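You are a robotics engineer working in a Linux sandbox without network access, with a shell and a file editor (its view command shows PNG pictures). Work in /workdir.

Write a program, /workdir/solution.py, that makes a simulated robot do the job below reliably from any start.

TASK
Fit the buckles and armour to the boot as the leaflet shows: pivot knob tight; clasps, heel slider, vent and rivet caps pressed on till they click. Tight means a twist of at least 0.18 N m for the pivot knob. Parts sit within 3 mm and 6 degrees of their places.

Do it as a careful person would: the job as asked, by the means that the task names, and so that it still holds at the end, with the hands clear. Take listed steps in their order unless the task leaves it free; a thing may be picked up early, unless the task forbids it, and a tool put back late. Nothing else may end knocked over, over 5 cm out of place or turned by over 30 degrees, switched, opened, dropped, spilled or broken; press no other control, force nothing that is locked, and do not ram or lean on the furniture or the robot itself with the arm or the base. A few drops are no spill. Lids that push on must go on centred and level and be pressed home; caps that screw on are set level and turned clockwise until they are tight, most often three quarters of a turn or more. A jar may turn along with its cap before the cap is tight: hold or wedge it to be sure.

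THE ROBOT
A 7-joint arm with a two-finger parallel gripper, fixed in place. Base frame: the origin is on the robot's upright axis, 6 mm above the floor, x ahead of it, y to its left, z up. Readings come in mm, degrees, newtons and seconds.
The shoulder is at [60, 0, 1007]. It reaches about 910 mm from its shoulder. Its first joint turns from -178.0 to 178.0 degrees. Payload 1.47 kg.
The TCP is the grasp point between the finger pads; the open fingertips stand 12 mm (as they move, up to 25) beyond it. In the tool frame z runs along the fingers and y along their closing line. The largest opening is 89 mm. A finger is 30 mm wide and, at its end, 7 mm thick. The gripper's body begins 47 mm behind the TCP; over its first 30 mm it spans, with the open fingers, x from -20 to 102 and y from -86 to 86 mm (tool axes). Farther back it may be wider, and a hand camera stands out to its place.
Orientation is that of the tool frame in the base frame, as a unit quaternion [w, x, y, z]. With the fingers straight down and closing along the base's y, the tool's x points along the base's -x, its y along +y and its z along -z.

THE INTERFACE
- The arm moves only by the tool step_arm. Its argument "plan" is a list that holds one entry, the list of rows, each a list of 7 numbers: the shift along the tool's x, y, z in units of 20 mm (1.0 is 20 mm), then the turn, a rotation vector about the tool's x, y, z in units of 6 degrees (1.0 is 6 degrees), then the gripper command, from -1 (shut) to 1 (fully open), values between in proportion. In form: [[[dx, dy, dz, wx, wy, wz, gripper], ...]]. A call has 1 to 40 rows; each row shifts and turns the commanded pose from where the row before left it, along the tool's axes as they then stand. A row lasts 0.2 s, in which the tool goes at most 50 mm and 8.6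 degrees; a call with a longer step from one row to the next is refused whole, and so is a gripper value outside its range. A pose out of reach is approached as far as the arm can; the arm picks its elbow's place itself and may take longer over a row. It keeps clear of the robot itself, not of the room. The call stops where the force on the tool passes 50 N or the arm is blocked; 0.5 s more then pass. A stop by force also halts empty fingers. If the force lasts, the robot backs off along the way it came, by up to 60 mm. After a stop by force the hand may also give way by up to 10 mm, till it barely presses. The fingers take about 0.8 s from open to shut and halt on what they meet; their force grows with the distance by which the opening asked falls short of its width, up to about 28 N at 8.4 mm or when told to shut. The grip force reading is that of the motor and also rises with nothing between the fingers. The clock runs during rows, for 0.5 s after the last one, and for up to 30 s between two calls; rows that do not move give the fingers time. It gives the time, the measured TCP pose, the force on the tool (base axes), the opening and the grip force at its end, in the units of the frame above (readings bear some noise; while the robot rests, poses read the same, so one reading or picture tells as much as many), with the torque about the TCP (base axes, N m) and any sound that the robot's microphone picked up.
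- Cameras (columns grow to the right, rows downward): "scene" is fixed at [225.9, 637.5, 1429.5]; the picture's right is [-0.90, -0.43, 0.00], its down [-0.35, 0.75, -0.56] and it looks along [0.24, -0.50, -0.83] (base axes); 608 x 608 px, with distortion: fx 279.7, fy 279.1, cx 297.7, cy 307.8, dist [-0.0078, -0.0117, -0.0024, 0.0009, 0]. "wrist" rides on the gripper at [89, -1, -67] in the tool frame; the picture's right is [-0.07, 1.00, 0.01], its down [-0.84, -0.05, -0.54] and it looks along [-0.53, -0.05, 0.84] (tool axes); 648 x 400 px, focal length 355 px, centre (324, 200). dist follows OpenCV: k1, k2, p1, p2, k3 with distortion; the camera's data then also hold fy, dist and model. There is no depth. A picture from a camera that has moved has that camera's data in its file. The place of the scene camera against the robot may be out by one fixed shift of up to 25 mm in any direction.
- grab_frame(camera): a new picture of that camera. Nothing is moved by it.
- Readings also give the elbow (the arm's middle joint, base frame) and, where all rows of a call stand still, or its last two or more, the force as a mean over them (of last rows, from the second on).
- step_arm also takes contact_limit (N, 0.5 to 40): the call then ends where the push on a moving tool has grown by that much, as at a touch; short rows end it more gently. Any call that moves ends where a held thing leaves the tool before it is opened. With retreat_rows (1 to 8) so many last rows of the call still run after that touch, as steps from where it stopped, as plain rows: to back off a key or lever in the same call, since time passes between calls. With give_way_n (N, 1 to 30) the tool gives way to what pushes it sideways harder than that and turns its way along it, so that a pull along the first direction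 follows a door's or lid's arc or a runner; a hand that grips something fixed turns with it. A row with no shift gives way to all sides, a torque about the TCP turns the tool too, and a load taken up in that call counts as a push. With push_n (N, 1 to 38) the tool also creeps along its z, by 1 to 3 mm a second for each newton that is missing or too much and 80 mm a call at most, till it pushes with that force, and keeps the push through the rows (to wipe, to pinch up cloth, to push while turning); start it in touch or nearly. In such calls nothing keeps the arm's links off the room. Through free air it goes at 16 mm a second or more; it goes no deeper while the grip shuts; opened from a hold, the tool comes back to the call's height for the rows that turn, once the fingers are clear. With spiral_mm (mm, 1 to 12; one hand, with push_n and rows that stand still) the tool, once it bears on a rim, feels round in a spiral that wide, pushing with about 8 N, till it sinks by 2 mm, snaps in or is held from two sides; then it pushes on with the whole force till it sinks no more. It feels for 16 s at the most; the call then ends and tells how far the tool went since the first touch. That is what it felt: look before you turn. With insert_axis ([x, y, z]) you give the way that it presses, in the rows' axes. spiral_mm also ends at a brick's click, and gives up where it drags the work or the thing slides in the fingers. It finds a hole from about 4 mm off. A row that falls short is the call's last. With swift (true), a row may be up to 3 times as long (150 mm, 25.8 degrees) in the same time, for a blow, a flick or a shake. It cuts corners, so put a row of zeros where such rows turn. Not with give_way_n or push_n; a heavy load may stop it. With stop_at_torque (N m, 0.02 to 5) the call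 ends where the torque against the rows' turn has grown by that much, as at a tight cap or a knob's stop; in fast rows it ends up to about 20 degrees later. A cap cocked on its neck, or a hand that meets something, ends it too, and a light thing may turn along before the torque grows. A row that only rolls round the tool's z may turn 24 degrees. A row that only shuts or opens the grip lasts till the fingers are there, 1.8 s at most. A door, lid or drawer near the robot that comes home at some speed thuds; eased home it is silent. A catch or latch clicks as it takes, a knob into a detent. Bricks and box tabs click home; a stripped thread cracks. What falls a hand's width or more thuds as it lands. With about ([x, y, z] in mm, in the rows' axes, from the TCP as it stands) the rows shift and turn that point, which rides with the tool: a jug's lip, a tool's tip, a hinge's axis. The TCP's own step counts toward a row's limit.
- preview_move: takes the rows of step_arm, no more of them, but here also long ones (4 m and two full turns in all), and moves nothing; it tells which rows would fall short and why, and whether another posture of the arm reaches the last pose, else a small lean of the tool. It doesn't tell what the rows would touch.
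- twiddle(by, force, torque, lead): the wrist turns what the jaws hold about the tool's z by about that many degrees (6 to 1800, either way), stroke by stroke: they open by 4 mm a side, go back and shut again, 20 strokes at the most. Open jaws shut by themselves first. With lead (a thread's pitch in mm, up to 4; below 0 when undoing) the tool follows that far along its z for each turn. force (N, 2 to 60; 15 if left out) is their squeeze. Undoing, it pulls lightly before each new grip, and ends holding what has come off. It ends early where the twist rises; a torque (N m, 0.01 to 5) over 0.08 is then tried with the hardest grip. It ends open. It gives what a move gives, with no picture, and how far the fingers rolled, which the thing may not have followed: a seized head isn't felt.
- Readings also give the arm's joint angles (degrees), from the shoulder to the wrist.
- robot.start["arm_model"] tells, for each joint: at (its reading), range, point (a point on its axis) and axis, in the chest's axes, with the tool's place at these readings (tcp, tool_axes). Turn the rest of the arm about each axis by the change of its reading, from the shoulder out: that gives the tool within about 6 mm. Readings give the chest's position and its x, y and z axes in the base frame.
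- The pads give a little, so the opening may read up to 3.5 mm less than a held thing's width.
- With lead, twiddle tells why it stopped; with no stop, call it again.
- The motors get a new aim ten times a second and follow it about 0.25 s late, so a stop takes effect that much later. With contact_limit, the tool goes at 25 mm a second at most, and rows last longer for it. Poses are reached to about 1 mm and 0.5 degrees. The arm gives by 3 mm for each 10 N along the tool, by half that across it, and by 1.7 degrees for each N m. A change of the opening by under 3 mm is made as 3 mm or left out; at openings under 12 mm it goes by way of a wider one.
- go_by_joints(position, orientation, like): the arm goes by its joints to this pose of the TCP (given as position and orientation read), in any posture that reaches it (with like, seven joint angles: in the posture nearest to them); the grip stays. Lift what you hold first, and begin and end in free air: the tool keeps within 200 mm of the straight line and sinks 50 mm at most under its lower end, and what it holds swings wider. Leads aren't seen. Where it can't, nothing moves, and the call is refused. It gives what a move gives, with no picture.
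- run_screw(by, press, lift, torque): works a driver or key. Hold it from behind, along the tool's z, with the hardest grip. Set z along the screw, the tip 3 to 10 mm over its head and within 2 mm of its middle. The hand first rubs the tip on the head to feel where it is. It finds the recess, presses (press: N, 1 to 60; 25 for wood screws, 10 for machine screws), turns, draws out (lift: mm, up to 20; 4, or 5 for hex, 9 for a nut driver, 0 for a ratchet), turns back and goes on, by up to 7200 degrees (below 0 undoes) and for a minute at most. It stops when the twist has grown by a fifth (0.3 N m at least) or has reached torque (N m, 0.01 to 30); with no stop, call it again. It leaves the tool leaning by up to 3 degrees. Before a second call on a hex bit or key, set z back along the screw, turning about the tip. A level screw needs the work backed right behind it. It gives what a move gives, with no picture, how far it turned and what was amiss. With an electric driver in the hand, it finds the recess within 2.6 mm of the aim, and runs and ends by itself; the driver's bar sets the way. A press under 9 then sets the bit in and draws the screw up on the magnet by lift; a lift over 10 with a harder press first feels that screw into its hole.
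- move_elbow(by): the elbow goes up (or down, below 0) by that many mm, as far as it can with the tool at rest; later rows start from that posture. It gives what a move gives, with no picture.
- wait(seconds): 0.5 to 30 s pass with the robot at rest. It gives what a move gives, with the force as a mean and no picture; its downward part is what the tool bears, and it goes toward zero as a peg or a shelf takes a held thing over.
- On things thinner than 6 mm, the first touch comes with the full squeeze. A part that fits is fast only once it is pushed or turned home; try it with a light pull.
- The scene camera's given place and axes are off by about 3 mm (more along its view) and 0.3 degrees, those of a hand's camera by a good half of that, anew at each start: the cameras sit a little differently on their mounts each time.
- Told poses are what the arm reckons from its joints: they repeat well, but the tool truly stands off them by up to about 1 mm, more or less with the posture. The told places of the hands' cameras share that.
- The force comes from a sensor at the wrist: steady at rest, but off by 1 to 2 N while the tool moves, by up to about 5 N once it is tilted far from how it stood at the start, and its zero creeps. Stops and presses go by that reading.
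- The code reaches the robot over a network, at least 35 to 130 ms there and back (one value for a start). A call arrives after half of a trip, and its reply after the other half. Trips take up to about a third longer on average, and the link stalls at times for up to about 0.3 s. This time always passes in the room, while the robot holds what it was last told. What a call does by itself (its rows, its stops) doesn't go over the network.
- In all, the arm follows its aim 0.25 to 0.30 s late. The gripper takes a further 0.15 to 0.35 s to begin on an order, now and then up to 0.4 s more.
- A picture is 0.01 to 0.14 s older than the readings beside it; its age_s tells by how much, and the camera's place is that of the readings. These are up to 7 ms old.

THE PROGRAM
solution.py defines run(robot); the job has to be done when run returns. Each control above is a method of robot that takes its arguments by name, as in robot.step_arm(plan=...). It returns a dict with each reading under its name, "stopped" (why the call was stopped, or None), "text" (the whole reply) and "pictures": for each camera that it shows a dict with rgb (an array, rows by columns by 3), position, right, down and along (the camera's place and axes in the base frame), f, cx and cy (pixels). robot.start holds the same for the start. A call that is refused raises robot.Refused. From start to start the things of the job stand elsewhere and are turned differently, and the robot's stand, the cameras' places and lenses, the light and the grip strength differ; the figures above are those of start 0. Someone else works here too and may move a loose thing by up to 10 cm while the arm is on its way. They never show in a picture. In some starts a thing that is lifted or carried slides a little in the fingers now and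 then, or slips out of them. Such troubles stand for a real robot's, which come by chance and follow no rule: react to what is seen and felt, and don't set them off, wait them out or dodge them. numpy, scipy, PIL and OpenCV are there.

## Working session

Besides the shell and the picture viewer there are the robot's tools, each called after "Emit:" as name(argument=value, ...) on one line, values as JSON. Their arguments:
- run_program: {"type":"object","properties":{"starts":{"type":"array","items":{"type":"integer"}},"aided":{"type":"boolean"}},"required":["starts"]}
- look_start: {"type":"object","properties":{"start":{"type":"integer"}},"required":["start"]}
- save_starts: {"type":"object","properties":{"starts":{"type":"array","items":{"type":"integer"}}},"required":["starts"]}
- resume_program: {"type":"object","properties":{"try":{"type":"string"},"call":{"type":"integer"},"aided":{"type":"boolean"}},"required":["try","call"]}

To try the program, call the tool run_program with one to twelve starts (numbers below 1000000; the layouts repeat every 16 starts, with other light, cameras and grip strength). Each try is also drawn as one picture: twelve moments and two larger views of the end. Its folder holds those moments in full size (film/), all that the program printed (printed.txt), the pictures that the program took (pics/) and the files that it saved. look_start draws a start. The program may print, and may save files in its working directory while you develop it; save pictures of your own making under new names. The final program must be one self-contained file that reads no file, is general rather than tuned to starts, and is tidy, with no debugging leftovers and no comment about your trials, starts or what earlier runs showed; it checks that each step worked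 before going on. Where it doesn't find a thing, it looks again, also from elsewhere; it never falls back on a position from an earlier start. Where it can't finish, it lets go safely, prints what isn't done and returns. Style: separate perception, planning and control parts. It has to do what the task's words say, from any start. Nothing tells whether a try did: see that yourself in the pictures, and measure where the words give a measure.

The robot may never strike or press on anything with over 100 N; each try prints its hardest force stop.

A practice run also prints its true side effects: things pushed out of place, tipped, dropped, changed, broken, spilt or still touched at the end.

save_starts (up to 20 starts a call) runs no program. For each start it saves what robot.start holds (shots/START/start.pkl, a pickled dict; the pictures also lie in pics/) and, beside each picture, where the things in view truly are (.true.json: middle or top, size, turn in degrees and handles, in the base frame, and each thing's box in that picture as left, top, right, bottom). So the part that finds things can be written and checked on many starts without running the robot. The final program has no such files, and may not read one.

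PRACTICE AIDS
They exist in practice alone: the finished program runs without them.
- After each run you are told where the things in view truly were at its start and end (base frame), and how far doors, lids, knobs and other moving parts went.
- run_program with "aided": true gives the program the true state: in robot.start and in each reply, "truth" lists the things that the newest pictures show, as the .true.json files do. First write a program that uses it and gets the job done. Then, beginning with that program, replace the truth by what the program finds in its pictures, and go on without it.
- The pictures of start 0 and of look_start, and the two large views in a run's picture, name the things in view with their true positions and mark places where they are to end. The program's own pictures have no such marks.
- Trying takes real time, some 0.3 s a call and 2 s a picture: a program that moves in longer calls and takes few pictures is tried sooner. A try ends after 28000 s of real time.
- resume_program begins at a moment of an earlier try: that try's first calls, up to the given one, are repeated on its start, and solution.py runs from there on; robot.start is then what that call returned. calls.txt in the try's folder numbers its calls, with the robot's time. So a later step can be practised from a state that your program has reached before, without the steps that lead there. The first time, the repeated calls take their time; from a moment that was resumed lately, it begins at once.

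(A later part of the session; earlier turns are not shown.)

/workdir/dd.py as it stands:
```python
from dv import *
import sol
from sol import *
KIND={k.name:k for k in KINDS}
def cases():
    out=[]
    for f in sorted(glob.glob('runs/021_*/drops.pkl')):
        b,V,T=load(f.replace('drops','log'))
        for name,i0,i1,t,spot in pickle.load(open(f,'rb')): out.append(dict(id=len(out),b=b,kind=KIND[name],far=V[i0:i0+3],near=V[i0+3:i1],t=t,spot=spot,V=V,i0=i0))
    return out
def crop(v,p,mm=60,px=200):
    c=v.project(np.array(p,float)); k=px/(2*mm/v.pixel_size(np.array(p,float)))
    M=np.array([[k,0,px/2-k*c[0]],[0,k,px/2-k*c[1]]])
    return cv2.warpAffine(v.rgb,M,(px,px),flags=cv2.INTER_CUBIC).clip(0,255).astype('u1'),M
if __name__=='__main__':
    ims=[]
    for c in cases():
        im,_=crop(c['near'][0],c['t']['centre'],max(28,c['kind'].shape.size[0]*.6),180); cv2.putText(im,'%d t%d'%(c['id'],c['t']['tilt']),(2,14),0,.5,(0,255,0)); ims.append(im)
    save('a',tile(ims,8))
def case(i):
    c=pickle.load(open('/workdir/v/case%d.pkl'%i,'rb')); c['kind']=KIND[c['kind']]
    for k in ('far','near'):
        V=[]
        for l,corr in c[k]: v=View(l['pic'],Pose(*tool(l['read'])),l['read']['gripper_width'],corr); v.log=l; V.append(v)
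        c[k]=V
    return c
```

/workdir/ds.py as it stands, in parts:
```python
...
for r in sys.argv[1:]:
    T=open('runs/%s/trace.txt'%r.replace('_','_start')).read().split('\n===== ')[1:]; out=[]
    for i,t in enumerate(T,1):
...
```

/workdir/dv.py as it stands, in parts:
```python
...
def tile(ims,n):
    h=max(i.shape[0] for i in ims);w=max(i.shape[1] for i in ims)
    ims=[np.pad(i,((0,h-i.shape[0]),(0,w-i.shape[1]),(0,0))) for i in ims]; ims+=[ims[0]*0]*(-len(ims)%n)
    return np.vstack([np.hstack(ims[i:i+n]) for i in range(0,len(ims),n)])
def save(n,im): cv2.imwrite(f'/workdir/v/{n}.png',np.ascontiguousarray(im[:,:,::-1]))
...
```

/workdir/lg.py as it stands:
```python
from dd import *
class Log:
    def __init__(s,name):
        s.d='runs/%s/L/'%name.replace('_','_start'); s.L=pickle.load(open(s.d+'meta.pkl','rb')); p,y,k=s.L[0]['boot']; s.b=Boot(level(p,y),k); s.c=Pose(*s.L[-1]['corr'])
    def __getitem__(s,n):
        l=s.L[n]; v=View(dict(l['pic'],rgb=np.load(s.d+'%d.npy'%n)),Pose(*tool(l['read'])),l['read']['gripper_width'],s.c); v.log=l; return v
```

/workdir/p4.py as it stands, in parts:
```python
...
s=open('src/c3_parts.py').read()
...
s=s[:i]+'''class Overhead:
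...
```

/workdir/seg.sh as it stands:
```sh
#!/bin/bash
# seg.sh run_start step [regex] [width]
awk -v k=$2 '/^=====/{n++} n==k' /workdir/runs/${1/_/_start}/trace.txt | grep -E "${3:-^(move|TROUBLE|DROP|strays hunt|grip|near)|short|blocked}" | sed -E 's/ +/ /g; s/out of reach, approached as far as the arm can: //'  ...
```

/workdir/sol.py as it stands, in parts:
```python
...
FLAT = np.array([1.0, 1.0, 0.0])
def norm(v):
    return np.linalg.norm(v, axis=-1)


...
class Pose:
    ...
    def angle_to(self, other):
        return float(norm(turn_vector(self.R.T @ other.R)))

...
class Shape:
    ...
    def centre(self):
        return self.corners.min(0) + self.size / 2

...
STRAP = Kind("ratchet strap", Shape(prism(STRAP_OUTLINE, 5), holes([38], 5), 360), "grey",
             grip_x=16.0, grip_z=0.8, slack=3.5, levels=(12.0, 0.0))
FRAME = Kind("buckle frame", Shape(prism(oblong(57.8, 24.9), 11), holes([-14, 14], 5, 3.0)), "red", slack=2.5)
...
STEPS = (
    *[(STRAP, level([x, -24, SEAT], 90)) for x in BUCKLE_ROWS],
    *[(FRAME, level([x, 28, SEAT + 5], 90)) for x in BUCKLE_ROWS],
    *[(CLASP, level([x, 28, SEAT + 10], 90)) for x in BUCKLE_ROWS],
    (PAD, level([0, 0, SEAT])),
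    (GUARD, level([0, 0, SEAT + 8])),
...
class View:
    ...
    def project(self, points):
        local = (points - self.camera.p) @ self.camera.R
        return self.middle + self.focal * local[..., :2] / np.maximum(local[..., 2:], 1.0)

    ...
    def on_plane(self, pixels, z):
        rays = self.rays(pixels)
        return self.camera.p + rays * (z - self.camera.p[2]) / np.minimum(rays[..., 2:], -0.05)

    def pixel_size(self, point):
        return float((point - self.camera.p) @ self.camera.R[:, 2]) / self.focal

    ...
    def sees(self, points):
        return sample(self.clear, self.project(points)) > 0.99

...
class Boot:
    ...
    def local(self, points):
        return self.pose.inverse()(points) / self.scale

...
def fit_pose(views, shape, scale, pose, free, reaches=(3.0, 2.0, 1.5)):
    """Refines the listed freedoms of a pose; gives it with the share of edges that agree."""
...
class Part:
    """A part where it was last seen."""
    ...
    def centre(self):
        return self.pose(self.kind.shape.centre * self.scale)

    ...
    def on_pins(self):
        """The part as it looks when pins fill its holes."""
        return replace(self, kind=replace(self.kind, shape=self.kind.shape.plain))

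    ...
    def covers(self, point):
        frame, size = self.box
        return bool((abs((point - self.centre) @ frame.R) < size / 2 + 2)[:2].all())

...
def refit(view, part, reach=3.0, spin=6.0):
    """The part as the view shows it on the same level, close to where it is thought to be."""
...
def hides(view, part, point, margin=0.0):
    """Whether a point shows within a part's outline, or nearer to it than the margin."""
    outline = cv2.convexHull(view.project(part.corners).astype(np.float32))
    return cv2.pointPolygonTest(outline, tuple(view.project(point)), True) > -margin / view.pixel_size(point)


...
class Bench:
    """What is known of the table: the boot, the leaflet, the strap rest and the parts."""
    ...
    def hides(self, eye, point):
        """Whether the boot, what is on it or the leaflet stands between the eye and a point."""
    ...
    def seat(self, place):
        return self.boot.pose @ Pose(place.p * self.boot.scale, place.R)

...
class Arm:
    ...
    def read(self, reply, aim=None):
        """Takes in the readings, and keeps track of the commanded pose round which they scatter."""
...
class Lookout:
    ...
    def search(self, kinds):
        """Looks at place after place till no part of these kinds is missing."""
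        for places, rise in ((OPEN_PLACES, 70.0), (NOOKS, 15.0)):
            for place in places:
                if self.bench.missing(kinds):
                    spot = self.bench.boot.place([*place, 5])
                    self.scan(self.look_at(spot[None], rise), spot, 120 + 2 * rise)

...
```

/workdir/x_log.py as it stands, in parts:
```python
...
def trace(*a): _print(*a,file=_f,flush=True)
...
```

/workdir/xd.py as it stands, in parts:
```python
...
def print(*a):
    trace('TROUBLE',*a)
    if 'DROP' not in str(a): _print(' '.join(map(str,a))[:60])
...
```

```bash
cd /workdir && ./seg.sh 031_7 3 "^(move|TROUBLE|DROP|strays hunt|grip|near|settled|hover|gap|second)" 150 | uniq | head -50; echo; ./seg.sh 031_1 2 "^(move|TROUBLE|DROP|strays hunt|grip|near|settled|hover|gap|second)|limit at" 190 | uniq | head -16
```

```text
near 0.68 [2.13 2.01 0. ] [strap 0.68 t0 [-363, -134, 14] T d2.9 t0]
grip 0.05 28.0 tips 3.6
DROP ratchet strap [-206. -50. 205.]
TROUBLE ratchet strap: DROP
strays hunt [-111. -9. 58.] 28s
strays hunt [-170. 60. 60.] 33s
strays hunt [-170. -130. 60.] [strap 0.77 t175 [-192, -124, 4] A T d1.5 t180] 31s
settled [strap 0.81 t177 [-192, -123, 2] A T d2.4 t180]
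second ratchet strap 0.51 [ 1.64 -0.01 3.72] 20.1
strays hunt [-218. -23. 58.] [strap 0.48 t139 [-419, -149, 12] A] 33s
settled [strap 0.42 t89 [-423, -151, 5] A]
second ratchet strap 0.46 [1.72 0.2 4.52] 20.3
strays hunt [-165. -23. 58.] [strap 0.48 t0 [-217, -23, 126] A T d0.9 t0] [strap 0.48 t135 [-390, -94, 16] A] [strap 0.47 t1 [-164, -23, 126] A T d1.0
strays hunt [-170. 60. 60.] [strap 0.61 t2 [-217, -24, 124] A T d2.6 t0] [strap 0.56 t2 [-163, -24, 124] A T d2.4 t0] 32s
settled [strap 0.44 t1 [-217, -24, 124] A T d2.8 t0]
settled [strap 0.76 t178 [-193, -123, 2] A T d2.5 t180]
move fetch [strap 0.76 t178 [-193, -123, 2] A T d2.5 t180] y180+0 t58 l0 a0 w18 c30 0s
near 0.5 [ 0.69 -0.83 -0.02] [strap 0.50 t178 [-192, -124, 2] A T d1.6 t180]
grip -0.45 28.0 tips 2.5
settled [strap 0.86 t0 [-227, -208, 2] T d1.6 t0]
near 0.79 [-0.09 -0.24 0. ] [strap 0.79 t0 [-227, -208, 2] T d1.6 t0]
grip 0.05 27.8 tips 1.8
hover 0.52 [17.22 -0. 26.76] 0.19 T [ 1.3 -0.2 -0.5] tilt 0
gap [-0.21 -0.46 -5.28]
gap [ 0.07 -0.73 -5.28]
gap [-0.16 0.18 -5.18]
TROUBLE ratchet strap: it does not go over its pins
settled [strap 0.87 t0 [-208, -183, 2] T d1.9 t0]
near 0.78 [2.07 0.38 0. ] [strap 0.78 t0 [-207, -181, 2] T d1.8 t0]
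grip 0.05 27.9 tips 1.8
hover 0.44 [17.67 0. 26.83] -0.24 T [ 1. -0.6 -1.1] tilt 0
gap [-0.4 0.27 -5.11]
gap [-1.05 0.75 -5.21]
gap [-0.02 -0.92 -5.11]
TROUBLE ratchet strap: it does not go over its pins
TROUBLE ratchet strap: stopped in row 2: the force on the tool changed by as much as was asked; the commanded pose now lies on the row's line, as far 
settled [strap 0.86 t0 [-208, -183, 2] T d1.8 t0]
near 0.83 [2.43 0.01 0. ] [strap 0.83 t0 [-207, -182, 2] T d2.0 t0]
grip 0.05 27.9 tips 1.6
hover 0.69 [16.27 0. 26.82] -0.47 T [ 1.3 -0.4 -1.6] tilt 0
gap [-1.02 0.09 -5.32]
gap [-1.61 1.07 -5.32]
gap [-1.17 0.37 -5.22]
TROUBLE ratchet strap: it does not go over its pins
TROUBLE FAILED LIMIT

near 0.88 [0.32 0.12 0. ] [strap 0.88 t0 [-471, -185, 15] T d1.1 t0]
grip -0.05 27.8 tips 0.4
DROP ratchet strap [-337. -98. 208.]
TROUBLE ratchet strap: DROP
strays hunt [-233. -44. 63.] [strap 0.51 t153 [-266, -32, 12] A T d5.6 t148] [strap 0.45 t75 [-132, -55, 96] A] 27s
settled [strap 0.50 t76 [-135, -55, 97] A]
second ratchet strap 0.72 [-0.03 -0.34 -1.11] 0.8
settled [strap 0.51 t76 [-135, -55, 97] A]
move fetch [strap 0.51 t76 [-135, -55, 97] A] None 2s
move drag [strap 0.51 t76 [-135, -55, 115] A] y180+270 t-30 l0 a0 w0 c6 0s
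#133 go/follow 13 [418.1, 343.0, 873.3] F [-4.4, -3.5, 1.7] w 0.0 22.8 [42, 41, 2, 74, 0, 100, 1] stops so far: 1, the hardest at 58 N | stopped in row 8: the force on the tool passed its li
TROUBLE ratchet strap: stopped in row 8: the force on the tool passed its limit at 58 N (the readings are from after the stop); the commanded pose is now the measured one
second ratchet strap 0.7 [-0.14 -0.31 -1. ] 2.4
settled [strap 0.48 t76 [-135, -55, 97] A]
move fetch [strap 0.48 t76 [-135, -55, 97] A] None 2s
move drag [strap 0.48 t76 [-135, -55, 115] A] y0+180 t30 l0 a0 w0 c5 1s
```

```bash
cd /workdir && cat > ns.py <<'E'
import glob,re,numpy as np,sys
for f in sorted(glob.glob('runs/0*_start*/trace.txt')):
    r=f.split('/')[1]
    if r[:3]<(sys.argv[1] if len(sys.argv)>1 else '018'): continue
    L=open(f).read().split('\n'); b=[l for l in L if l.startswith('boot [')]
    if not b: continue
    n=list(map(float,re.findall(r'-?\d+\.?\d*',b[0]))); c,s=np.cos(np.radians(n[3])),np.sin(np.radians(n[3])); R=np.array([[c,-s,0],[s,c,0],[0,0,1]])
    loc=lambda l:((np.array(eval(re.search(r'(\[[-\d., ]+\]) F',l)[1]))-n[:3])@R/n[4]).round().astype(int).tolist()
    kind=g=None; last=''
    for i,l in enumerate(L):
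        if l.startswith('====='): kind=l[6:]
        if l.startswith('near'): A=' A' in l
        if l.startswith('grip'): g=i
        if 'left the tool' in l and g and 'feel' not in l and 'push' not in l and 'dropping' not in l and 'fit/attempt' not in l and 'fit_held' not in l and not A:
            print(r,kind.split()[-1],L[g][:24],loc(L[g-1]),'->',loc(l),'call+%d'%(int(l.split()[0][1:])-int(L[g-1].split()[0][1:])),re.search(r'row \d+',l)[0],'of',l.split()[2])
E
python3 ns.py
```

```text
018_start16 slider grip 0.20119519228173388 [-517, -38, 28] -> [-516, -38, 203] call+1 row 7 of 7
018_start3 frame grip 0.18448930774494698 [-435, -26, 27] -> [-434, -26, 204] call+1 row 7 of 7
018_start3 frame grip 0.18448930774494698 [-433, -29, 27] -> [-432, -30, 199] call+1 row 7 of 7
018_start4 frame grip 0.1908655904011063  [-401, -39, 27] -> [-401, -39, 203] call+1 row 7 of 7
020_start6 slider grip -0.0596567732428638 [170, -103, 28] -> [192, -131, 202] call+1 row 7 of 7
023_start11 frame grip 0.22 27.9 tips 2.3 [-419, -10, 25] -> [-418, -10, 197] call+1 row 7 of 7
023_start11 pad grip 0.52 5.4 tips 0.8 [216, 3, 22] -> [216, 2, 198] call+1 row 7 of 7
023_start11 slider grip -0.16 27.9 tips 2.0 [335, -127, 25] -> [68, -165, 197] call+2 row 8 of 8
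023_start13 clasp grip 0.45 27.5 tips 1.4 [-190, -109, 29] -> [-239, -211, 55] call+4 row 6 of 6
023_start13 pad grip -0.54 4.1 tips 1.2 [-140, -175, 24] -> [-140, -176, 173] call+1 row 7 of 7
023_start13 pad grip 0.36 8.5 tips 0.8 [-140, -174, 24] -> [-139, -175, 200] call+9 row 6 of 6
023_start13 pad grip 0.36 8.5 tips 1.0 [-140, -175, 24] -> [-1, 3, 190] call+8 row 3 of 3
026_start27 clasp grip 0.3 28.3 tips 7.8 [-73, -162, 30] -> [-84, -116, 201] call+3 row 7 of 23
026_start29 frame grip 0.19 28.4 tips 1.8 [-438, -25, 27] -> [-332, -12, 202] call+2 row 3 of 6
026_start4 cap grip 0.09 28.0 tips 1.2 [361, 80, 31] -> [285, -59, 80] call+3 row 6 of 6
028_start20 frame grip 0.28 27.5 tips 3.2 [237, 35, 28] -> [238, 36, 201] call+1 row 7 of 7
031_start1 guard grip -0.63 3.4 tips 1.0 [254, -66, 25] -> [254, -66, 74] call+1 row 3 of 7
031_start1 slider grip 0.22 27.9 tips 1.7 [231, -89, 28] -> [231, -90, 113] call+1 row 5 of 7
031_start12 strap grip -6.11 27.8 tips 2.5 [-347, -100, 41] -> [-351, -94, 76] call+1 row 2 of 2
```

```bash
cd /workdir && ./seg.sh 031_1 4 "." 170 | grep -B7 -A6 "limit at" | grep -v " pic " | sed 's/{.contact_limit.: /{/; s/stops so far[^|]*|//' | head -18; echo; ./seg.sh 031_2 14 "^(move|TROUBLE|DROP|strays hunt|grip|settled|low)|left the|short by" 210 | uniq | head -24; echo; ./seg.sh 031_12 15 "." 330 | grep -B3 -A1 "^#.*blocked"
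```

```text
#530 go/follow 6 {4.0} [419.2, 382.3, 891.5] F [0.0, 0.0, 0.5] w 32.8 0.0 [50, 15, -4, 111, 1, 54, 5] stops so far: 4, the hardest at 61 N
#531 feel/follow 10 {2.5} [419.4, 382.5, 885.7] F [0.1, 0.1, 0.6] w 32.8 0.1 [50, 15, -4, 112, 1, 53, 5]  stopped i
#532 go/follow 1 [419.7, 382.5, 886.8] F [0.0, -0.1, 0.5] w 32.8 0.0 [50, 15, -4, 111, 1, 53, 6] stops so far: 4, the hardest at 61 N
#533 set_opening/follow 1 [419.8, 382.3, 886.9] F [0.5, -0.8, 0.4] w 26.9 28.1 [50, 15, -4, 111, 1, 53, 6] stops so far: 4, the hardest at 61 N
grip 9.75 28.1 tips 0.2
low None 0s
#534 go/follow 3 [419.5, 382.1, 888.1] F [3.4, 2.5, -2.9] w 26.3 27.5 [50, 15, -4, 112, 1, 53, 5]  stopped in row 3: the force on th
TROUBLE ratchet strap: stopped in row 3: the force on the tool passed its limit at 50 N (the readings are from after the stop); the commanded pose is now the measured one
#535 go/follow 6 {10.0} [419.5, 382.0, 888.2] F [0.9, 3.5, -1.3] w 26.3 27.9 [50, 15, -3, 112, 1, 53, 5]  stopped i
#536 go/follow 6 {10.0} [419.5, 382.0, 888.3] F [0.4, 0.0, -0.1] w 26.3 27.8 [50, 15, -3, 112, 1, 54, 5]  stopped i
TROUBLE ratchet strap: stopped in row 2: the force on the tool changed by as much as was asked; the commanded pose now lies on the row's line, as far along as the tool go
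#537 go/follow 6 {10.0} [419.4, 382.0, 888.4] F [-0.4, 0.3, 0.4] w 26.3 28.0 [50, 15, -3, 111, 1, 54, 5]  stopped i
#538 go/follow 6 {10.0} [419.4, 381.9, 888.4] F [-0.4, 0.4, 0.3] w 26.3 27.8 [49, 15, -3, 111, 1, 54, 5]  stopped i
TROUBLE ratchet strap: stopped in row 2: the force on the tool changed by as much as was asked; the commanded pose now lies on the row's line, as far along as the tool go

grip -0.25 28.0 tips 3.4
#1716 feel/follow 22 {'contact_limit': 12.0} [553.3, 288.4, 895.1] F [0.6, 0.1, -0.2] w 38.3 0.1 [81, 92, -112, 92, 91, 113, 175] row 5 (row 5: joint 7 at its end (1 is at the shoulder); short by 0.0 mm and 5.0
TROUBLE pivot knob: the arm fell short
#1718 go/follow 6 {'contact_limit': 10.0} [552.2, 289.1, 922.6] F [0.5, 0.5, -0.7] w 38.3 0.1 [79, 92, -117, 90, 92, 117, 175] row 5 (row 5: joint 7 at its end (1 is at the shoulder); short by 10.0 mm and 1.0 d
strays hunt [-3. 1. 63.] [ knob 0.91 t0 [0, 0, 148] A T d1.2 t0] [ knob 0.45 t166 [68, -162, 118] A] [ knob 0.44 t168 [68, -122, 117] A] 4s
settled [ knob 0.91 t0 [0, 0, 148] A T d0.9 t0]
settled [ knob 0.91 t0 [0, 0, 148] A T d0.8 t0]
move fetch [ knob 0.91 t0 [0, 0, 148] A T d0.8 t0] y30+0 t0 l0 a0 w25 c21 0s
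grip -0.25 27.7 tips 0.2
low None 0s
#1755 go/follow 2 [552.9, 287.5, 937.6] F [0.7, 0.9, -0.5] w 0.0 16.1 [28, 21, 2, 95, -1, 64, -3] stopped in row 2: the held thing left the tool
TROUBLE pivot knob: it slipped out of the fingers
strays hunt [-1. -1. 63.] [ knob 0.91 t0 [0, 0, 148] A T d1.0 t0] [ knob 0.47 t170 [68, -122, 116] A] [ knob 0.44 t169 [68, -162, 118] A] 5s
settled [ knob 0.89 t1 [0, 0, 148] A T d0.9 t0]
settled [ knob 0.89 t0 [0, 0, 148] A T d1.1 t0]
move fetch [ knob 0.89 t0 [0, 0, 148] A T d1.1 t0] y15+0 t0 l0 a0 w25 c21 1s
grip 0.35 28.3 tips -0.3
low None 0s
#1787 go/follow 2 [553.5, 287.4, 936.9] F [0.6, 0.4, -0.2] w 0.0 16.0 [26, 21, 5, 95, -2, 64, 8] stopped in row 2: the held thing left the tool
TROUBLE pivot knob: it slipped out of the fingers
strays hunt [-0. -0. 63.] [ knob 0.91 t0 [0, 0, 148] A T d1.0 t0] [ knob 0.50 t156 [67, -124, 120] A] 4s
settled [ knob 0.86 t1 [0, 0, 148] A T d1.1 t0]
settled [ knob 0.85 t0 [0, 0, 147] A T d0.8 t0]
move fetch [ knob 0.85 t0 [0, 0, 147] A T d0.8 t0] y30+0 t0 l0 a0 w25 c21 1s

grip -0.25 27.7 tips 0.5
low 116 0s
#1309 go/follow 8 [333.9, 346.6, 853.0] F [-0.1, 0.6, 0.2] w 27.5 28.1 [-14, -7, 65, 160, -14, -12, 18] 
#1310 go/follow 16 [283.1, 323.7, 852.7] F [1.7, 0.2, 1.2] w 27.5 27.3 [-14, -24, 91, 149, -48, 39, 123] stops so far: 1 | stopped in row 16: the arm was blocked (arm near the robot's body)
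TROUBLE toe slider: stopped in row 16: the arm was blocked (arm near the robot's body); the commanded pose is now the measured one
```

```bash
cd /workdir && cat > jj.sh <<'E'
#!/bin/bash
# jj.sh run from to : short call lines
awk -v a=$2 -v b=$3 '/^#/{n=substr($1,2)+0} n>=a && n<=b' /workdir/runs/${1/_/_start}/trace.txt | grep -v " pic " | sed -E 's/ +/ /g; s/F \[[^]]*\] //; s/.contact_limit.: //; s/stops so far[^|]*//; s/out of reach, approached as far as the arm can/OOR/' | cut -c1-${4:-150}
E
chmod +x jj.sh; ./jj.sh 031_2 1700 1718; echo; ./jj.sh 031_12 1298 1310 120
```

```text
#1700 go/follow 1 [557.4, -62.7, 763.1] w 43.6 0.0 [-5, 25, -2, 121, 3, 34, -9] 
#1701 set_opening/follow 1 [557.6, -62.5, 763.3] w 25.1 28.0 [-5, 25, -2, 121, 3, 34, -9] 
grip -0.25 28.0 tips 3.4
#1702 go/follow 7 [557.0, -63.5, 929.0] w 25.1 28.1 [-5, 8, -3, 113, 1, 59, -8] 
#1703 go/follow 9 [530.7, 277.4, 937.0] w 25.1 29.0 [18, 16, 14, 102, -4, 62, 8] 
#1704 line_up/travel 0 [531.4, 277.6, 936.9] w 25.1 27.9 [29, 16, 1, 102, 0, 62, 6] 
#1705 go/follow 1 [531.2, 277.7, 936.8] w 25.1 27.7 [29, 16, 1, 102, 0, 62, 6] 
hover 0.83 [-0.38 0. 28.52] -0.06 T [ 0.3 -0.3 -0.1] tilt 1
drift [-0.11 -0.11] 13
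#1707 go/follow 2 [553.7, 286.8, 925.1] w 25.1 28.5 [29, 21, 1, 96, 0, 62, 5] 
#1708 feel/follow 36 {6.0} [553.8, 287.1, 900.8] w 25.1 28.4 [29, 23, 1, 98, 0, 59, 5] stopped in row 30: touch
#1709 set_on/push 8 {'push_n': 4.0} [554.2, 287.5, 900.4] w 25.1 28.1 [47, 24, -20, 98, 9, 60, 150] 
gap [ 0.03 0.07 -5.62]
#1710 set_opening/follow 1 [554.3, 287.9, 898.4] w 33.3 0.0 [47, 24, -20, 98, 9, 59, 149] 
#1711 go/follow 21 [554.3, 286.7, 899.6] w 33.3 0.1 [26, 23, 4, 98, -2, 59, 1] 
#1712 feel/follow 1 {12.0} [554.2, 286.9, 899.9] w 33.3 0.1 [27, 23, 4, 98, -2, 59, 2] 
#1713 tighten/twist 0 {'by': 720, 'force': 20, 'torque': 0.26, 'lead': 1.0} [554.2, 287.1, 897.1] w 38.0 0.1 [48, 24, -21, 98, 11, 59, 167] fingers ro
#1714 feel/follow 21 {12.0} [554.1, 287.1, 897.7] w 38.0 0.1 [25, 23, 6, 99, -3, 58, 2] 
#1715 tighten/twist 0 {'by': 720, 'force': 20, 'torque': 0.26, 'lead': 1.0} [554.9, 288.2, 895.4] w 38.3 0.0 [55, 26, -29, 98, 14, 60, 171] fingers ro
#1716 feel/follow 22 {12.0} [553.3, 288.4, 895.1] w 38.3 0.1 [81, 92, -112, 92, 91, 113, 175] OOR: row 5 (row 5: joint 7 at its end (1 is at the shoul
TROUBLE pivot knob: the arm fell short
#1717 get_clear/raise_elbow 0 {'by': 300} [553.8, 288.4, 895.4] w 38.3 0.1 [82, 89, -109, 92, 88, 109, 176] OOR: row 1
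#1718 go/follow 6 {10.0} [552.2, 289.1, 922.6] w 38.3 0.1 [79, 92, -117, 90, 92, 117, 175] OOR: row 5 (row 5: joint 7 at its end (1 is at the shoulder

#1298 go/follow 3 [320.8, 345.3, 942.8] w 88.4 0.1 [60, -16, -7, 143, -3, 37, 4] 
move fetch [lider 0.84 t0 [-92, -85, 6] T d0.5 t0] y0+0 t58 l0 a0 w27 c18 3s
#1300 set_opening/follow 1 [320.9, 345.8, 942.9] w 43.6 0.1 [60, -16, -7, 142, -4, 37, 4] 
#1301 go/follow 4 [333.3, 347.7, 943.2] w 43.6 0.0 [46, -20, 3, 160, -18, 1, 19] 
#1302 go/follow 22 {10.0} [333.6, 347.5, 787.7] w 43.6 0.1 [-82, -50, 138, 160, -2, -74, 37] 
near 0.68 [ 0.15 -0.15 0. ] [lider 0.68 t0 [-92, -85, 6] T d0.6 t0]
#1304 go/follow 3 {10.0} [345.6, 360.1, 776.5] w 43.6 0.0 [-84, -52, 139, 156, -2, -73, 37] 
#1305 go/follow 6 {4.0} [359.2, 375.9, 766.9] w 43.6 0.0 [-86, -55, 140, 151, -2, -71, 38] 
#1306 feel/follow 10 {2.5} [359.0, 375.9, 762.0] w 43.6 0.0 [-86, -56, 140, 150, -2, -71, 38] stopped in row 8: touch
#1307 go/follow 1 [360.0, 375.4, 762.9] w 43.6 0.0 [-86, -56, 140, 151, -2, -71, 38] 
#1308 set_opening/follow 1 [359.2, 375.4, 763.2] w 27.5 27.7 [-86, -56, 140, 151, -1, -71, 38] 
grip -0.25 27.7 tips 0.5
low 116 0s
#1309 go/follow 8 [333.9, 346.6, 853.0] w 27.5 28.1 [-14, -7, 65, 160, -14, -12, 18] 
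#1310 go/follow 16 [283.1, 323.7, 852.7] w 27.5 27.3 [-14, -24, 91, 149, -48, 39, 123] | stopped in row 16: the arm was 
TROUBLE toe slider: stopped in row 16: the arm was blocked (arm near the robot's body); the commanded pose is now the me
```

```bash
cd /workdir && cat > t39.py <<'E'
from lg import *
import re,collections
res=collections.defaultdict(list)
for r in ('031_2','031_12','031_7','031_1'):
    L=Log(r); B=Bench(L.b); pics=[]; cnt=collections.Counter()
    for l in open('runs/%s/trace.txt'%r.replace('_','_start')):
        m=re.match(r'#\d+ pic (\d+)',l)
        if m: pics.append(int(m[1]))
        if l.startswith(('second','strays examine')):
            V=[L[n] for n in pics[-3:]]; T=[t for v in V for t in v.log['truth'] or []]
            aim=V[0].on_plane(V[0].middle+[0,-64],B.boot.table+130)
            for k,pl in STEPS:
                p=Part(k,B.seat(pl),L.b.scale)
                if k.fastening!='laid' or norm((p.centre-aim)*FLAT)>70 or not all(v.sees(p.centre) for v in V): continue
                there=any(t['name']==k.name and norm(t['centre']-p.centre)<4 for t in T)
                if any(p.covers(np.array(t['centre'])) and t['centre'][2]>p.centre[2]+2 for t in T) or (k is STRAP and any(t['name']==FRAME.name and norm(t['centre']-p.centre)<60 for t in T)): continue
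                cnt[k,there]+=1
                if cnt[k,there]>14: continue
                S=[refit(v,p.on_pins,reach=0,spin=0) for v in V]
                best=max(s.score*(norm(s.centre-p.centre)<2.5 and s.pose.angle_to(p.pose)<4.5) for s in S)
                pose,sc=fit_pose(V,p.on_pins.kind.shape,p.scale,p.pose,[0,1,2,5] if k.shape.period else [0,1,2])
                ok=norm(pose.p-p.pose.p)<3 and pose.angle_to(p.pose)<4.5
                res[k.name,there].append((best,sc*ok))
for k in sorted(res):
    a=np.array(res[k]); print(k,len(a),'single',np.sort(a[:,0])[[0,1,-2,-1]].round(2),'joint',np.sort(a[:,1])[[0,1,-2,-1]].round(2))
E
python3 t39.py; grep -h "^second" runs/031_start*/trace.txt | grep -v "strap\|frame" | cut -c1-70 | head -24
```

```text
('ankle guard', False) 28 single [0.13 0.14 0.28 0.92] joint [0.08 0.08 0.17 0.91]
second ankle pad 0.82 [ 0.89 -0.09  1.1 ] 4.6
second ankle pad 0.82 [0.55 0.17 1.52] 4.6
second ankle pad 0.87 [ 0.6  -0.73  1.28] 4.7
second toe slider 0.86 [ 0.29 -0.17  0.92] 0.9
second ankle guard 0.92 [-0.43 -0.13  0.34] 0.5
second ankle pad 0.97 [ 0.43 -0.49  1.27] 0.9
second toe slider 0.87 [0.22 0.23 1.  ] 2.1
second ankle pad 0.66 [ 0.77 -0.4   1.4 ] 6.0Traceback (most recent call last):
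  File "/workdir/t39.py", line 25, in <module>
    a=np.array(res[k]); print(k,len(a),'single',np.sort(a[:,0])[[0,1,-2,-1]].round(2),'joint',np.sort(a[:,1])[[0,1,-2,-1]].round(2))
                                                ~~~~~~~~~~~~~~~^^^^^^^^^^^^^
IndexError: index 1 is out of bounds for axis 0 with size 1
```

```bash
cd /workdir && sed -i 's/np.sort(a\[:,0\])\[\[0,1,-2,-1\]\]/np.percentile(a[:,0],[0,10,50,90,100])/; s/np.sort(a\[:,1\])\[\[0,1,-2,-1\]\]/np.percentile(a[:,1],[0,10,50,90,100])/; s/p.centre)<4 for/p.centre)<5 for/' t39.py && python3 t39.py
```

```text
('ankle guard', False) 28 single [0.13 0.15 0.19 0.22 0.92] joint [0.08 0.09 0.12 0.15 0.91]
('ankle guard', True) 1 single [0.96 0.96 0.96 0.96 0.96] joint [0.91 0.91 0.91 0.91 0.91]
('ankle pad', False) 7 single [0.21 0.25 0.3  0.57 0.92] joint [0.11 0.16 0.25 0.55 0.97]
('ankle pad', True) 21 single [0.67 0.68 0.75 0.87 0.89] joint [0.46 0.62 0.74 0.85 0.89]
('buckle frame', False) 40 single [0.17 0.27 0.35 0.54 0.57] joint [0.   0.11 0.2  0.25 0.29]
('buckle frame', True) 19 single [0.67 0.7  0.75 0.81 0.83] joint [0.66 0.72 0.77 0.85 0.88]
('ratchet strap', False) 38 single [0.1  0.11 0.17 0.73 0.92] joint [0.   0.08 0.11 0.64 0.76]
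('ratchet strap', True) 36 single [0.79 0.8  0.89 0.92 0.94] joint [0.53 0.55 0.76 0.87 0.9 ]
('toe slider', False) 3 single [0.8  0.81 0.86 0.88 0.88] joint [0.73 0.76 0.87 0.88 0.88]
('toe slider', True) 1 single [0.9 0.9 0.9 0.9 0.9] joint [0.85 0.85 0.85 0.85 0.85]
```

```bash
cd /workdir && cat runs/02[368]_start*/trace.txt runs/031_start*/trace.txt | awk '/^=====/{k=$NF} /^check/{ if (!(k in m) || $2<m[k]) m[k]=$2; n[k]++; if ($2<0.45) c[k]++} END{for (k in m) print k,n[k],m[k],c[k]+0}'; ./seg.sh 031_2 11 "^(move|TROUBLE|DROP|strays hunt|grip|settled)" 170 | uniq | head -12; ./seg.sh 031_2 10 "^(move|TROUBLE|DROP|strays hunt.*T|grip|settled)" 170 | uniq | head -8; echo; ./seg.sh 031_2 16 "^(move|TROUBLE|DROP|strays hunt.*T|grip|settled)" 170 | uniq | head -6; echo; ./seg.sh 031_12 12 "^(move|TROUBLE|DROP|strays hunt.*A|grip|settled)" 170 | uniq | head -12; echo; ./seg.sh 031_7 13 "^(move|TROUBLE|DROP|strays hunt.*A|grip|settled)" 170 | uniq | head -8;  ./seg.sh 031_2 18 "^(move|TROUBLE|DROP|strays hunt.*A|grip|settled)" 170 | uniq | head -8
```

```text
guard 22 0.64 0
pad 26 0.41 2
frame 71 0.68 0
strap 65 0.82 0
knob 18 0.69 0
slider 18 0.67 0
strays hunt [ 0. 0. 63.] [clasp 0.49 t2 [202, -77, 9] A] [clasp 0.46 t125 [-192, -57, 109] A] 11s
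settled [clasp 0.42 t3 [205, -78, 5] A]
strays hunt [205. -78. 63.] 9s
strays hunt [230. -0. 60.] [clasp 0.58 t42 [279, -228, 19] A] [clasp 0.48 t12 [211, -87, 5] A] 9s
settled [clasp 0.46 t3 [212, -85, 5] A]
strays hunt [212. -85. 63.] [clasp 0.45 t8 [206, -78, 4] A] 10s
strays hunt [ 220. -160. 60.] [clasp 0.50 t3 [213, -84, 4] A] [clasp 0.49 t85 [128, -7, 147] A] 9s
strays hunt [230. -0. 60.] [clasp 0.46 t40 [-31, -47, 101] A] 9s
strays hunt [ 40. -70. 60.] [clasp 0.54 t87 [-141, 10, 140] A] [clasp 0.49 t5 [206, -78, 4] A] [clasp 0.44 t96 [-124, -18, 153] A] [clasp 0.43 t88 [-120, -4, 156] A] 10s
settled [clasp 0.47 t3 [212, -85, 4] A]
settled [clasp 0.45 t3 [212, -85, 4] A]
move fetch [clasp 0.45 t3 [212, -85, 4] A] y270+0 t0 l0 a0 w47 c18 0s
move fetch [clasp 0.63 t0 [-96, -75, 8] T d1.2 t0] y0+0 t52 l0 a-14 w15 c16 4s
grip -0.09 27.8 tips 1.9
grip -0.09 27.5 tips 7.1
DROP buckle clasp [-161. -19. 212.]
TROUBLE buckle clasp: DROP
strays hunt [-164. 28. 63.] [clasp 0.72 t15 [-127, -118, 10] A T d2.5 t0] [clasp 0.52 t177 [-237, -157, 8] A T d1.2 t90] [clasp 0.43 t44 [-47, 49, 97] A] 12s
settled [clasp 0.73 t0 [-126, -117, 8] T d0.7 t0]
move fetch [clasp 0.72 t0 [-126, -116, 8] T d0.8 t0] y270+0 t38 l0 a0 w47 c14 1s

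move fetch [lider 0.76 t0 [-430, 109, 7] T d0.6 t0] y0+0 t22 l0 a0 w28 c28 0s
grip 0.02 27.8 tips 1.3
grip 0.02 28.2 tips 1.3
DROP heel slider [-308. 23. 207.]
TROUBLE heel slider: DROP
strays hunt [-430. 20. 60.] [lider 0.73 t139 [-185, 23, 135] A] [lider 0.45 t108 [-264, 35, 32] A T d1.1 t109] 12s

grip -0.05 28.1 tips 3.4
DROP pivot knob [ 165. -145. 203.]
TROUBLE pivot knob: DROP
TROUBLE FAILED no pivot knob was found

grip 0.05 28.1 tips 2.4
DROP ankle guard [125. -55. 203.]
TROUBLE ankle guard: DROP
strays hunt [ 40. -70. 60.] [guard 0.79 t6 [83, -39, 126] A T d0.6 t7] 23s
settled [guard 0.82 t7 [82, -39, 126] A T d1.0 t7]
strays hunt [ 0. 0. 58.] [e pad 0.69 t0 [1, 0, 127] A T d0.7 t180] 3s
settled [e pad 0.54 t0 [1, 0, 127] A T d0.8 t180]
settled [e pad 0.61 t0 [1, 0, 127] A T d1.2 t180]
move fetch [t cap 0.97 t0 [275, 83, 6]] y15+0 t12 l0 a0 w14 c30 1s
grip 0.33 28.5 tips 1.1
grip -0.07 27.9 tips 1.3
DROP rivet cap [237. -18. 206.]
TROUBLE rivet cap: DROP
strays hunt [-170. 60. 60.] [t cap 0.43 t41 [-166, -68, 122] A] 4s
grip 0.33 27.8 tips 0.8
```

```bash
cd /workdir && cat > sv.py <<'E'
# sv.py run step name [n] : crops of the views after the drop that show the thing's true place
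import sys,re
from lg import *
from dv import tile,save
ims=[]; A=sys.argv[1:]
for r,step,name in zip(A[::3],A[1::3],A[2::3]):
    L=Log(r); t=open('runs/%s/trace.txt'%r.replace('_','_start')).read().split('\n===== ')[int(step)]
    t=t[t.index('TROUBLE'):]; P=list(map(int,re.findall(r' pic (\d+)',t)))
    old=[np.array(t['centre']) for l in L.L[:P[0]] for t in l['truth'] or [] if name in t['name']]
    new=[t for l in L.L[P[0]:] for t in l['truth'] or [] if name in t['name'] and all(norm(o-t['centre'])>6 for o in old)]
    if not new: print(r,step,'no truth'); continue
    c=np.array(new[0]['centre']); print(r,step,L.b.local(c).round(),round(new[0]['yaw']-L.b.pose.yaw),new[0]['tilt']); B=Bench(L.b); row=[]
    for n in P[:45]:
        v=L[n]
        if v.sees(c):
            u=v.project(c); h=70/v.pixel_size(c); M=np.array([[h/120,0,u[0]-h],[0,h/120,u[1]-h]])
            im=cv2.warpAffine(v.rgb,M,(240,240),flags=cv2.WARP_INVERSE_MAP|cv2.INTER_CUBIC).clip(0,255).astype('u1'); cv2.putText(im,'%d%s'%(n,' H'*B.hides(v.camera.p,c)),(4,16),0,.5,(0,255,0)); row.append((B.hides(v.camera.p,c),norm(v.camera.p-c),im))
    row=[x[2] for x in sorted(row,key=lambda x:x[:2])][:6]; ims+=row+[np.zeros((240,240,3),'u1')]*(6-len(row))
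save('a',tile(ims,6))
E
python3 sv.py 031_2 1 strap 031_12 1 strap 031_1 2 strap 031_2 10 clasp 031_2 16 heel 031_12 12 knob 031_7 13 guard
```

```text
031_2 1 [-289.  -25.   47.] 205 94
031_12 1 [-265.  -30.    8.] 0 40
031_1 2 [-265.  -32.   18.] 174 148
031_2 10 [-127. -117.    8.] 81 0
031_2 16 [-265.   35.   32.] -89 109
031_12 12 [ 122. -118.    7.] 66 0
031_7 13 [ 83. -40. 126.] -16 7
```

View /workdir/v/a.png

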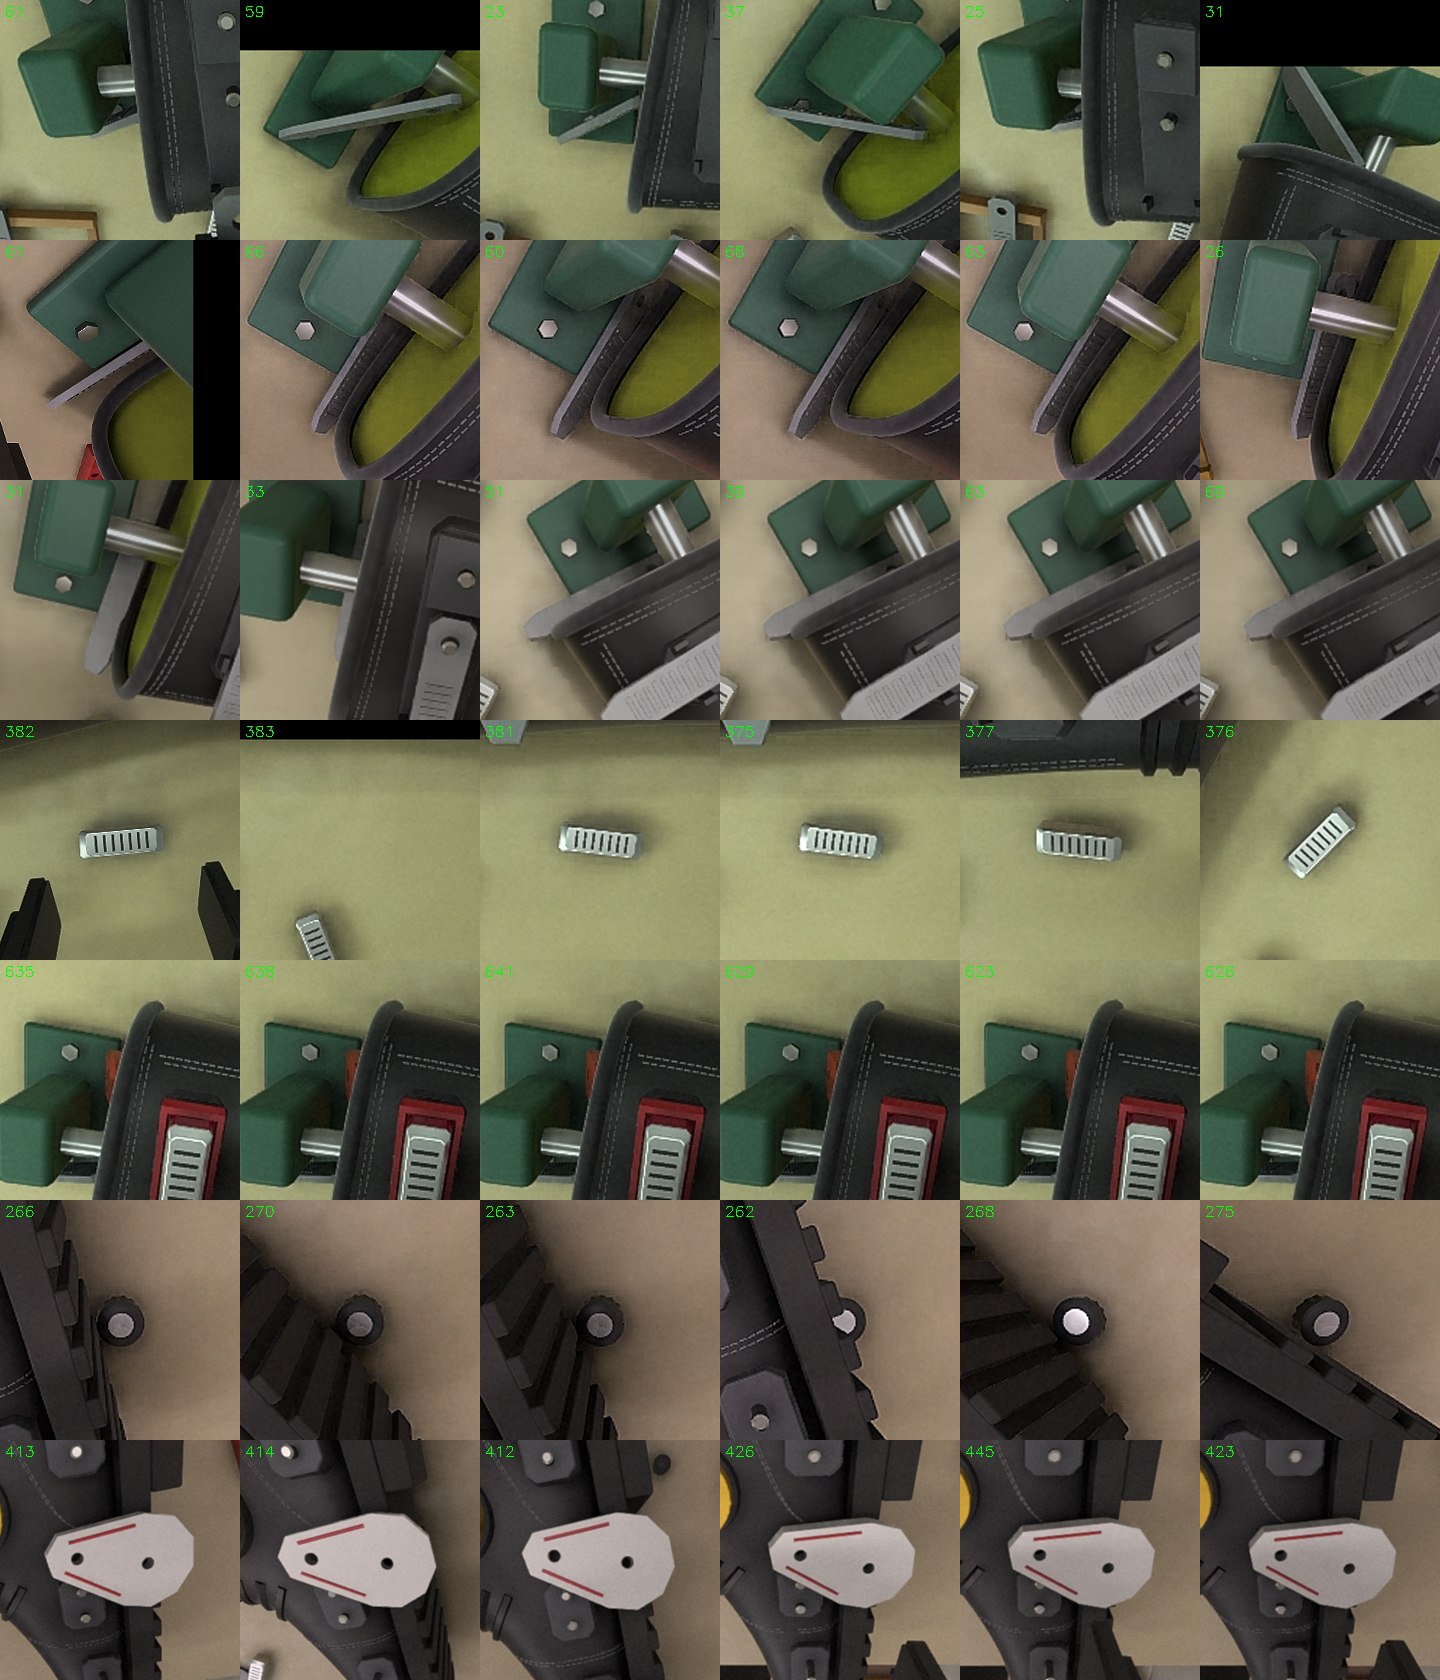

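```bash
cd /workdir && grep -m1 ^survey runs/031_start2/trace.txt | tr ']' '\n' | grep -E "^ \[" | tr '\n' ' '; echo; ./seg.sh 031_2 11 "^(move|TROUBLE|DROP|strays|grip|settled|near)" 150 | uniq | tail -12; ./seg.sh 031_2 9 "^(move|TROUBLE|DROP|strays hunt|grip|settled|near)" 190 | uniq; for s in 6 7; do ./seg.sh 031_2 $s "^(move|TROUBLE|DROP|grip|second)" 130 | uniq; done
```

```text
 [strap 0.93 t0 [-422, -148, 15  [strap 0.93 t0 [-373, -156, 15  [frame 0.89 t0 [208, -3, 5  [frame 0.88 t0 [-413, -32, 5  [frame 0.86 t0 [-478, -35, 5  [clasp 0.75 t0 [-238, -133, 8  [clasp 0.71 t0 [-159, -100, 8  [clasp 0.48 t0 [-95, -75, 8  [e pad 0.83 t0 [189, -148, 4  [guard 0.89 t0 [304, -103, 5  [ knob 0.87 t0 [286, -235, 7  [ vent 0.75 t0 [208, -83, 6  [lider 0.49 t0 [-430, 109, 7  [lider 0.91 t0 [413, -82, 5  [t cap 0.90 t0 [361, -225, 6  [t cap 0.76 t0 [274, 83, 6  [t cap 0.51 t0 [-490, -155, 6  [t cap 0.37 t0 [-7, -186, 6 
grip -11.3 27.9 tips 4.4
strays examine [232. -42. 4.] [clasp 0.45 t1 [231, -37, 4] A] 4s
settled [clasp 0.45 t1 [231, -37, 4] A]
move fetch [clasp 0.45 t1 [231, -37, 4] A] y270+0 t0 l0 a0 w47 c20 0s
near 0.38 [-2.74 0.21 -0.06] [clasp 0.38 t1 [229, -39, 4] A]
grip -11.3 27.9 tips 4.5
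strays examine [233. -42. 5.] [clasp 0.44 t1 [231, -36, 4] A] 3s
settled [clasp 0.44 t1 [231, -36, 4] A]
move fetch [clasp 0.44 t1 [231, -36, 4] A] y180+0 t0 l0 a0 w15 c26 0s
near 0.25 [ 0.61 0.76 -0.01] [clasp 0.25 t1 [231, -35, 4] A]
grip 8.51 27.5 tips 5.3
TROUBLE FAILED LIMIT
move fetch [clasp 0.72 t0 [-238, -133, 8] T d0.8 t0] y180+0 t-22 l0 a0 w15 c29 1s
near 0.56 [-0.57 2.57 0. ] [clasp 0.56 t0 [-240, -131, 8] T d1.9 t0]
grip -0.09 27.7 tips 0.9
near 0.62 [-0.08 0.06 0. ] [clasp 0.62 t0 [-243, -186, 8] T d1.0 t0]
grip -0.09 27.8 tips 6.5
DROP buckle clasp [-240. -164. 207.]
TROUBLE buckle clasp: DROP
strays hunt [-236. -130. 63.] [clasp 0.62 t21 [-100, -78, 23] A T d15.9 t0] [clasp 0.52 t176 [-237, -157, 7] A T d1.7 t90] 12s
settled [clasp 0.74 t0 [-94, -75, 8] T d0.8 t0]
move fetch [clasp 0.55 t0 [-160, -99, 8] T d0.5 t0] y0+0 t45 l0 a0 w15 c17 1s
near 0.68 [ 1.55 -1.23 0. ] [clasp 0.68 t0 [-158, -99, 8] T d1.7 t0]
grip -0.09 28.0 tips 0.9
near 0.75 [0.71 1.72 0. ] [clasp 0.75 t0 [-165, -184, 8] T d0.7 t0]
grip -0.09 28.0 tips 7.0
grip 0.25 28.2 tips 1.2
DROP buckle frame [-194. 14. 211.]
TROUBLE buckle frame: DROP
second buckle frame 0.84 [-0.05 0.59 1.07] 0.8
second buckle frame 0.79 [0.18 0.13 1.23] 4.0
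move fetch [frame 0.54 t89 [-192, 15, 133] A T d1.1 t90] y90+0 t45 l-6 a3 w54 c4 2s
grip 1.72 27.5 tips 4.7
second buckle frame 0.78 [-0. 0.5 0.85] 1.2
second buckle frame 0.26 [-0.18 -0.79 -3.68] 32.1
move fetch [frame 0.85 t179 [-120, -184, 5] A T d0.7 t180] y0-30 t58 l-4 a0 w38 c26 1s
grip -14.64 28.2 tips 2.5
grip 0.25 27.6 tips 1.3
TROUBLE buckle frame: it does not go over its pins
second ratchet strap 0.87 [-0.34 0.25 0.51] 0.4
second buckle frame 0.76 [-0.16 0.56 0.93] 1.1
grip 0.25 27.6 tips 0.9
move fetch [frame 0.79 t9 [-137, 34, 127] A T d0.8 t11] y90+0 t-22 l3 a-7 w54 c9 1s
grip 0.42 27.8 tips -1.0
second buckle frame 0.75 [-0.1 0.65 0.7 ] 1.3
second buckle frame 0.62 [-2.51 2.79 0.77] 31.6
grip 0.25 27.8 tips 1.0
DROP buckle frame [-129. -133. 207.]
TROUBLE buckle frame: DROP
second buckle frame 0.83 [0.12 0.56 1.21] 0.7
move fetch [frame 0.81 t16 [-169, 28, 137] A T d1.1 t18] y90+0 t0 l0 a0 w54 c20 0s
grip 0.12 27.9 tips -2.2
second ratchet strap 0.86 [-0.54 0.42 0.28] 0.4
second buckle frame 0.71 [-0.24 0.4 0.54] 2.0
grip 0.25 28.4 tips 1.1
```

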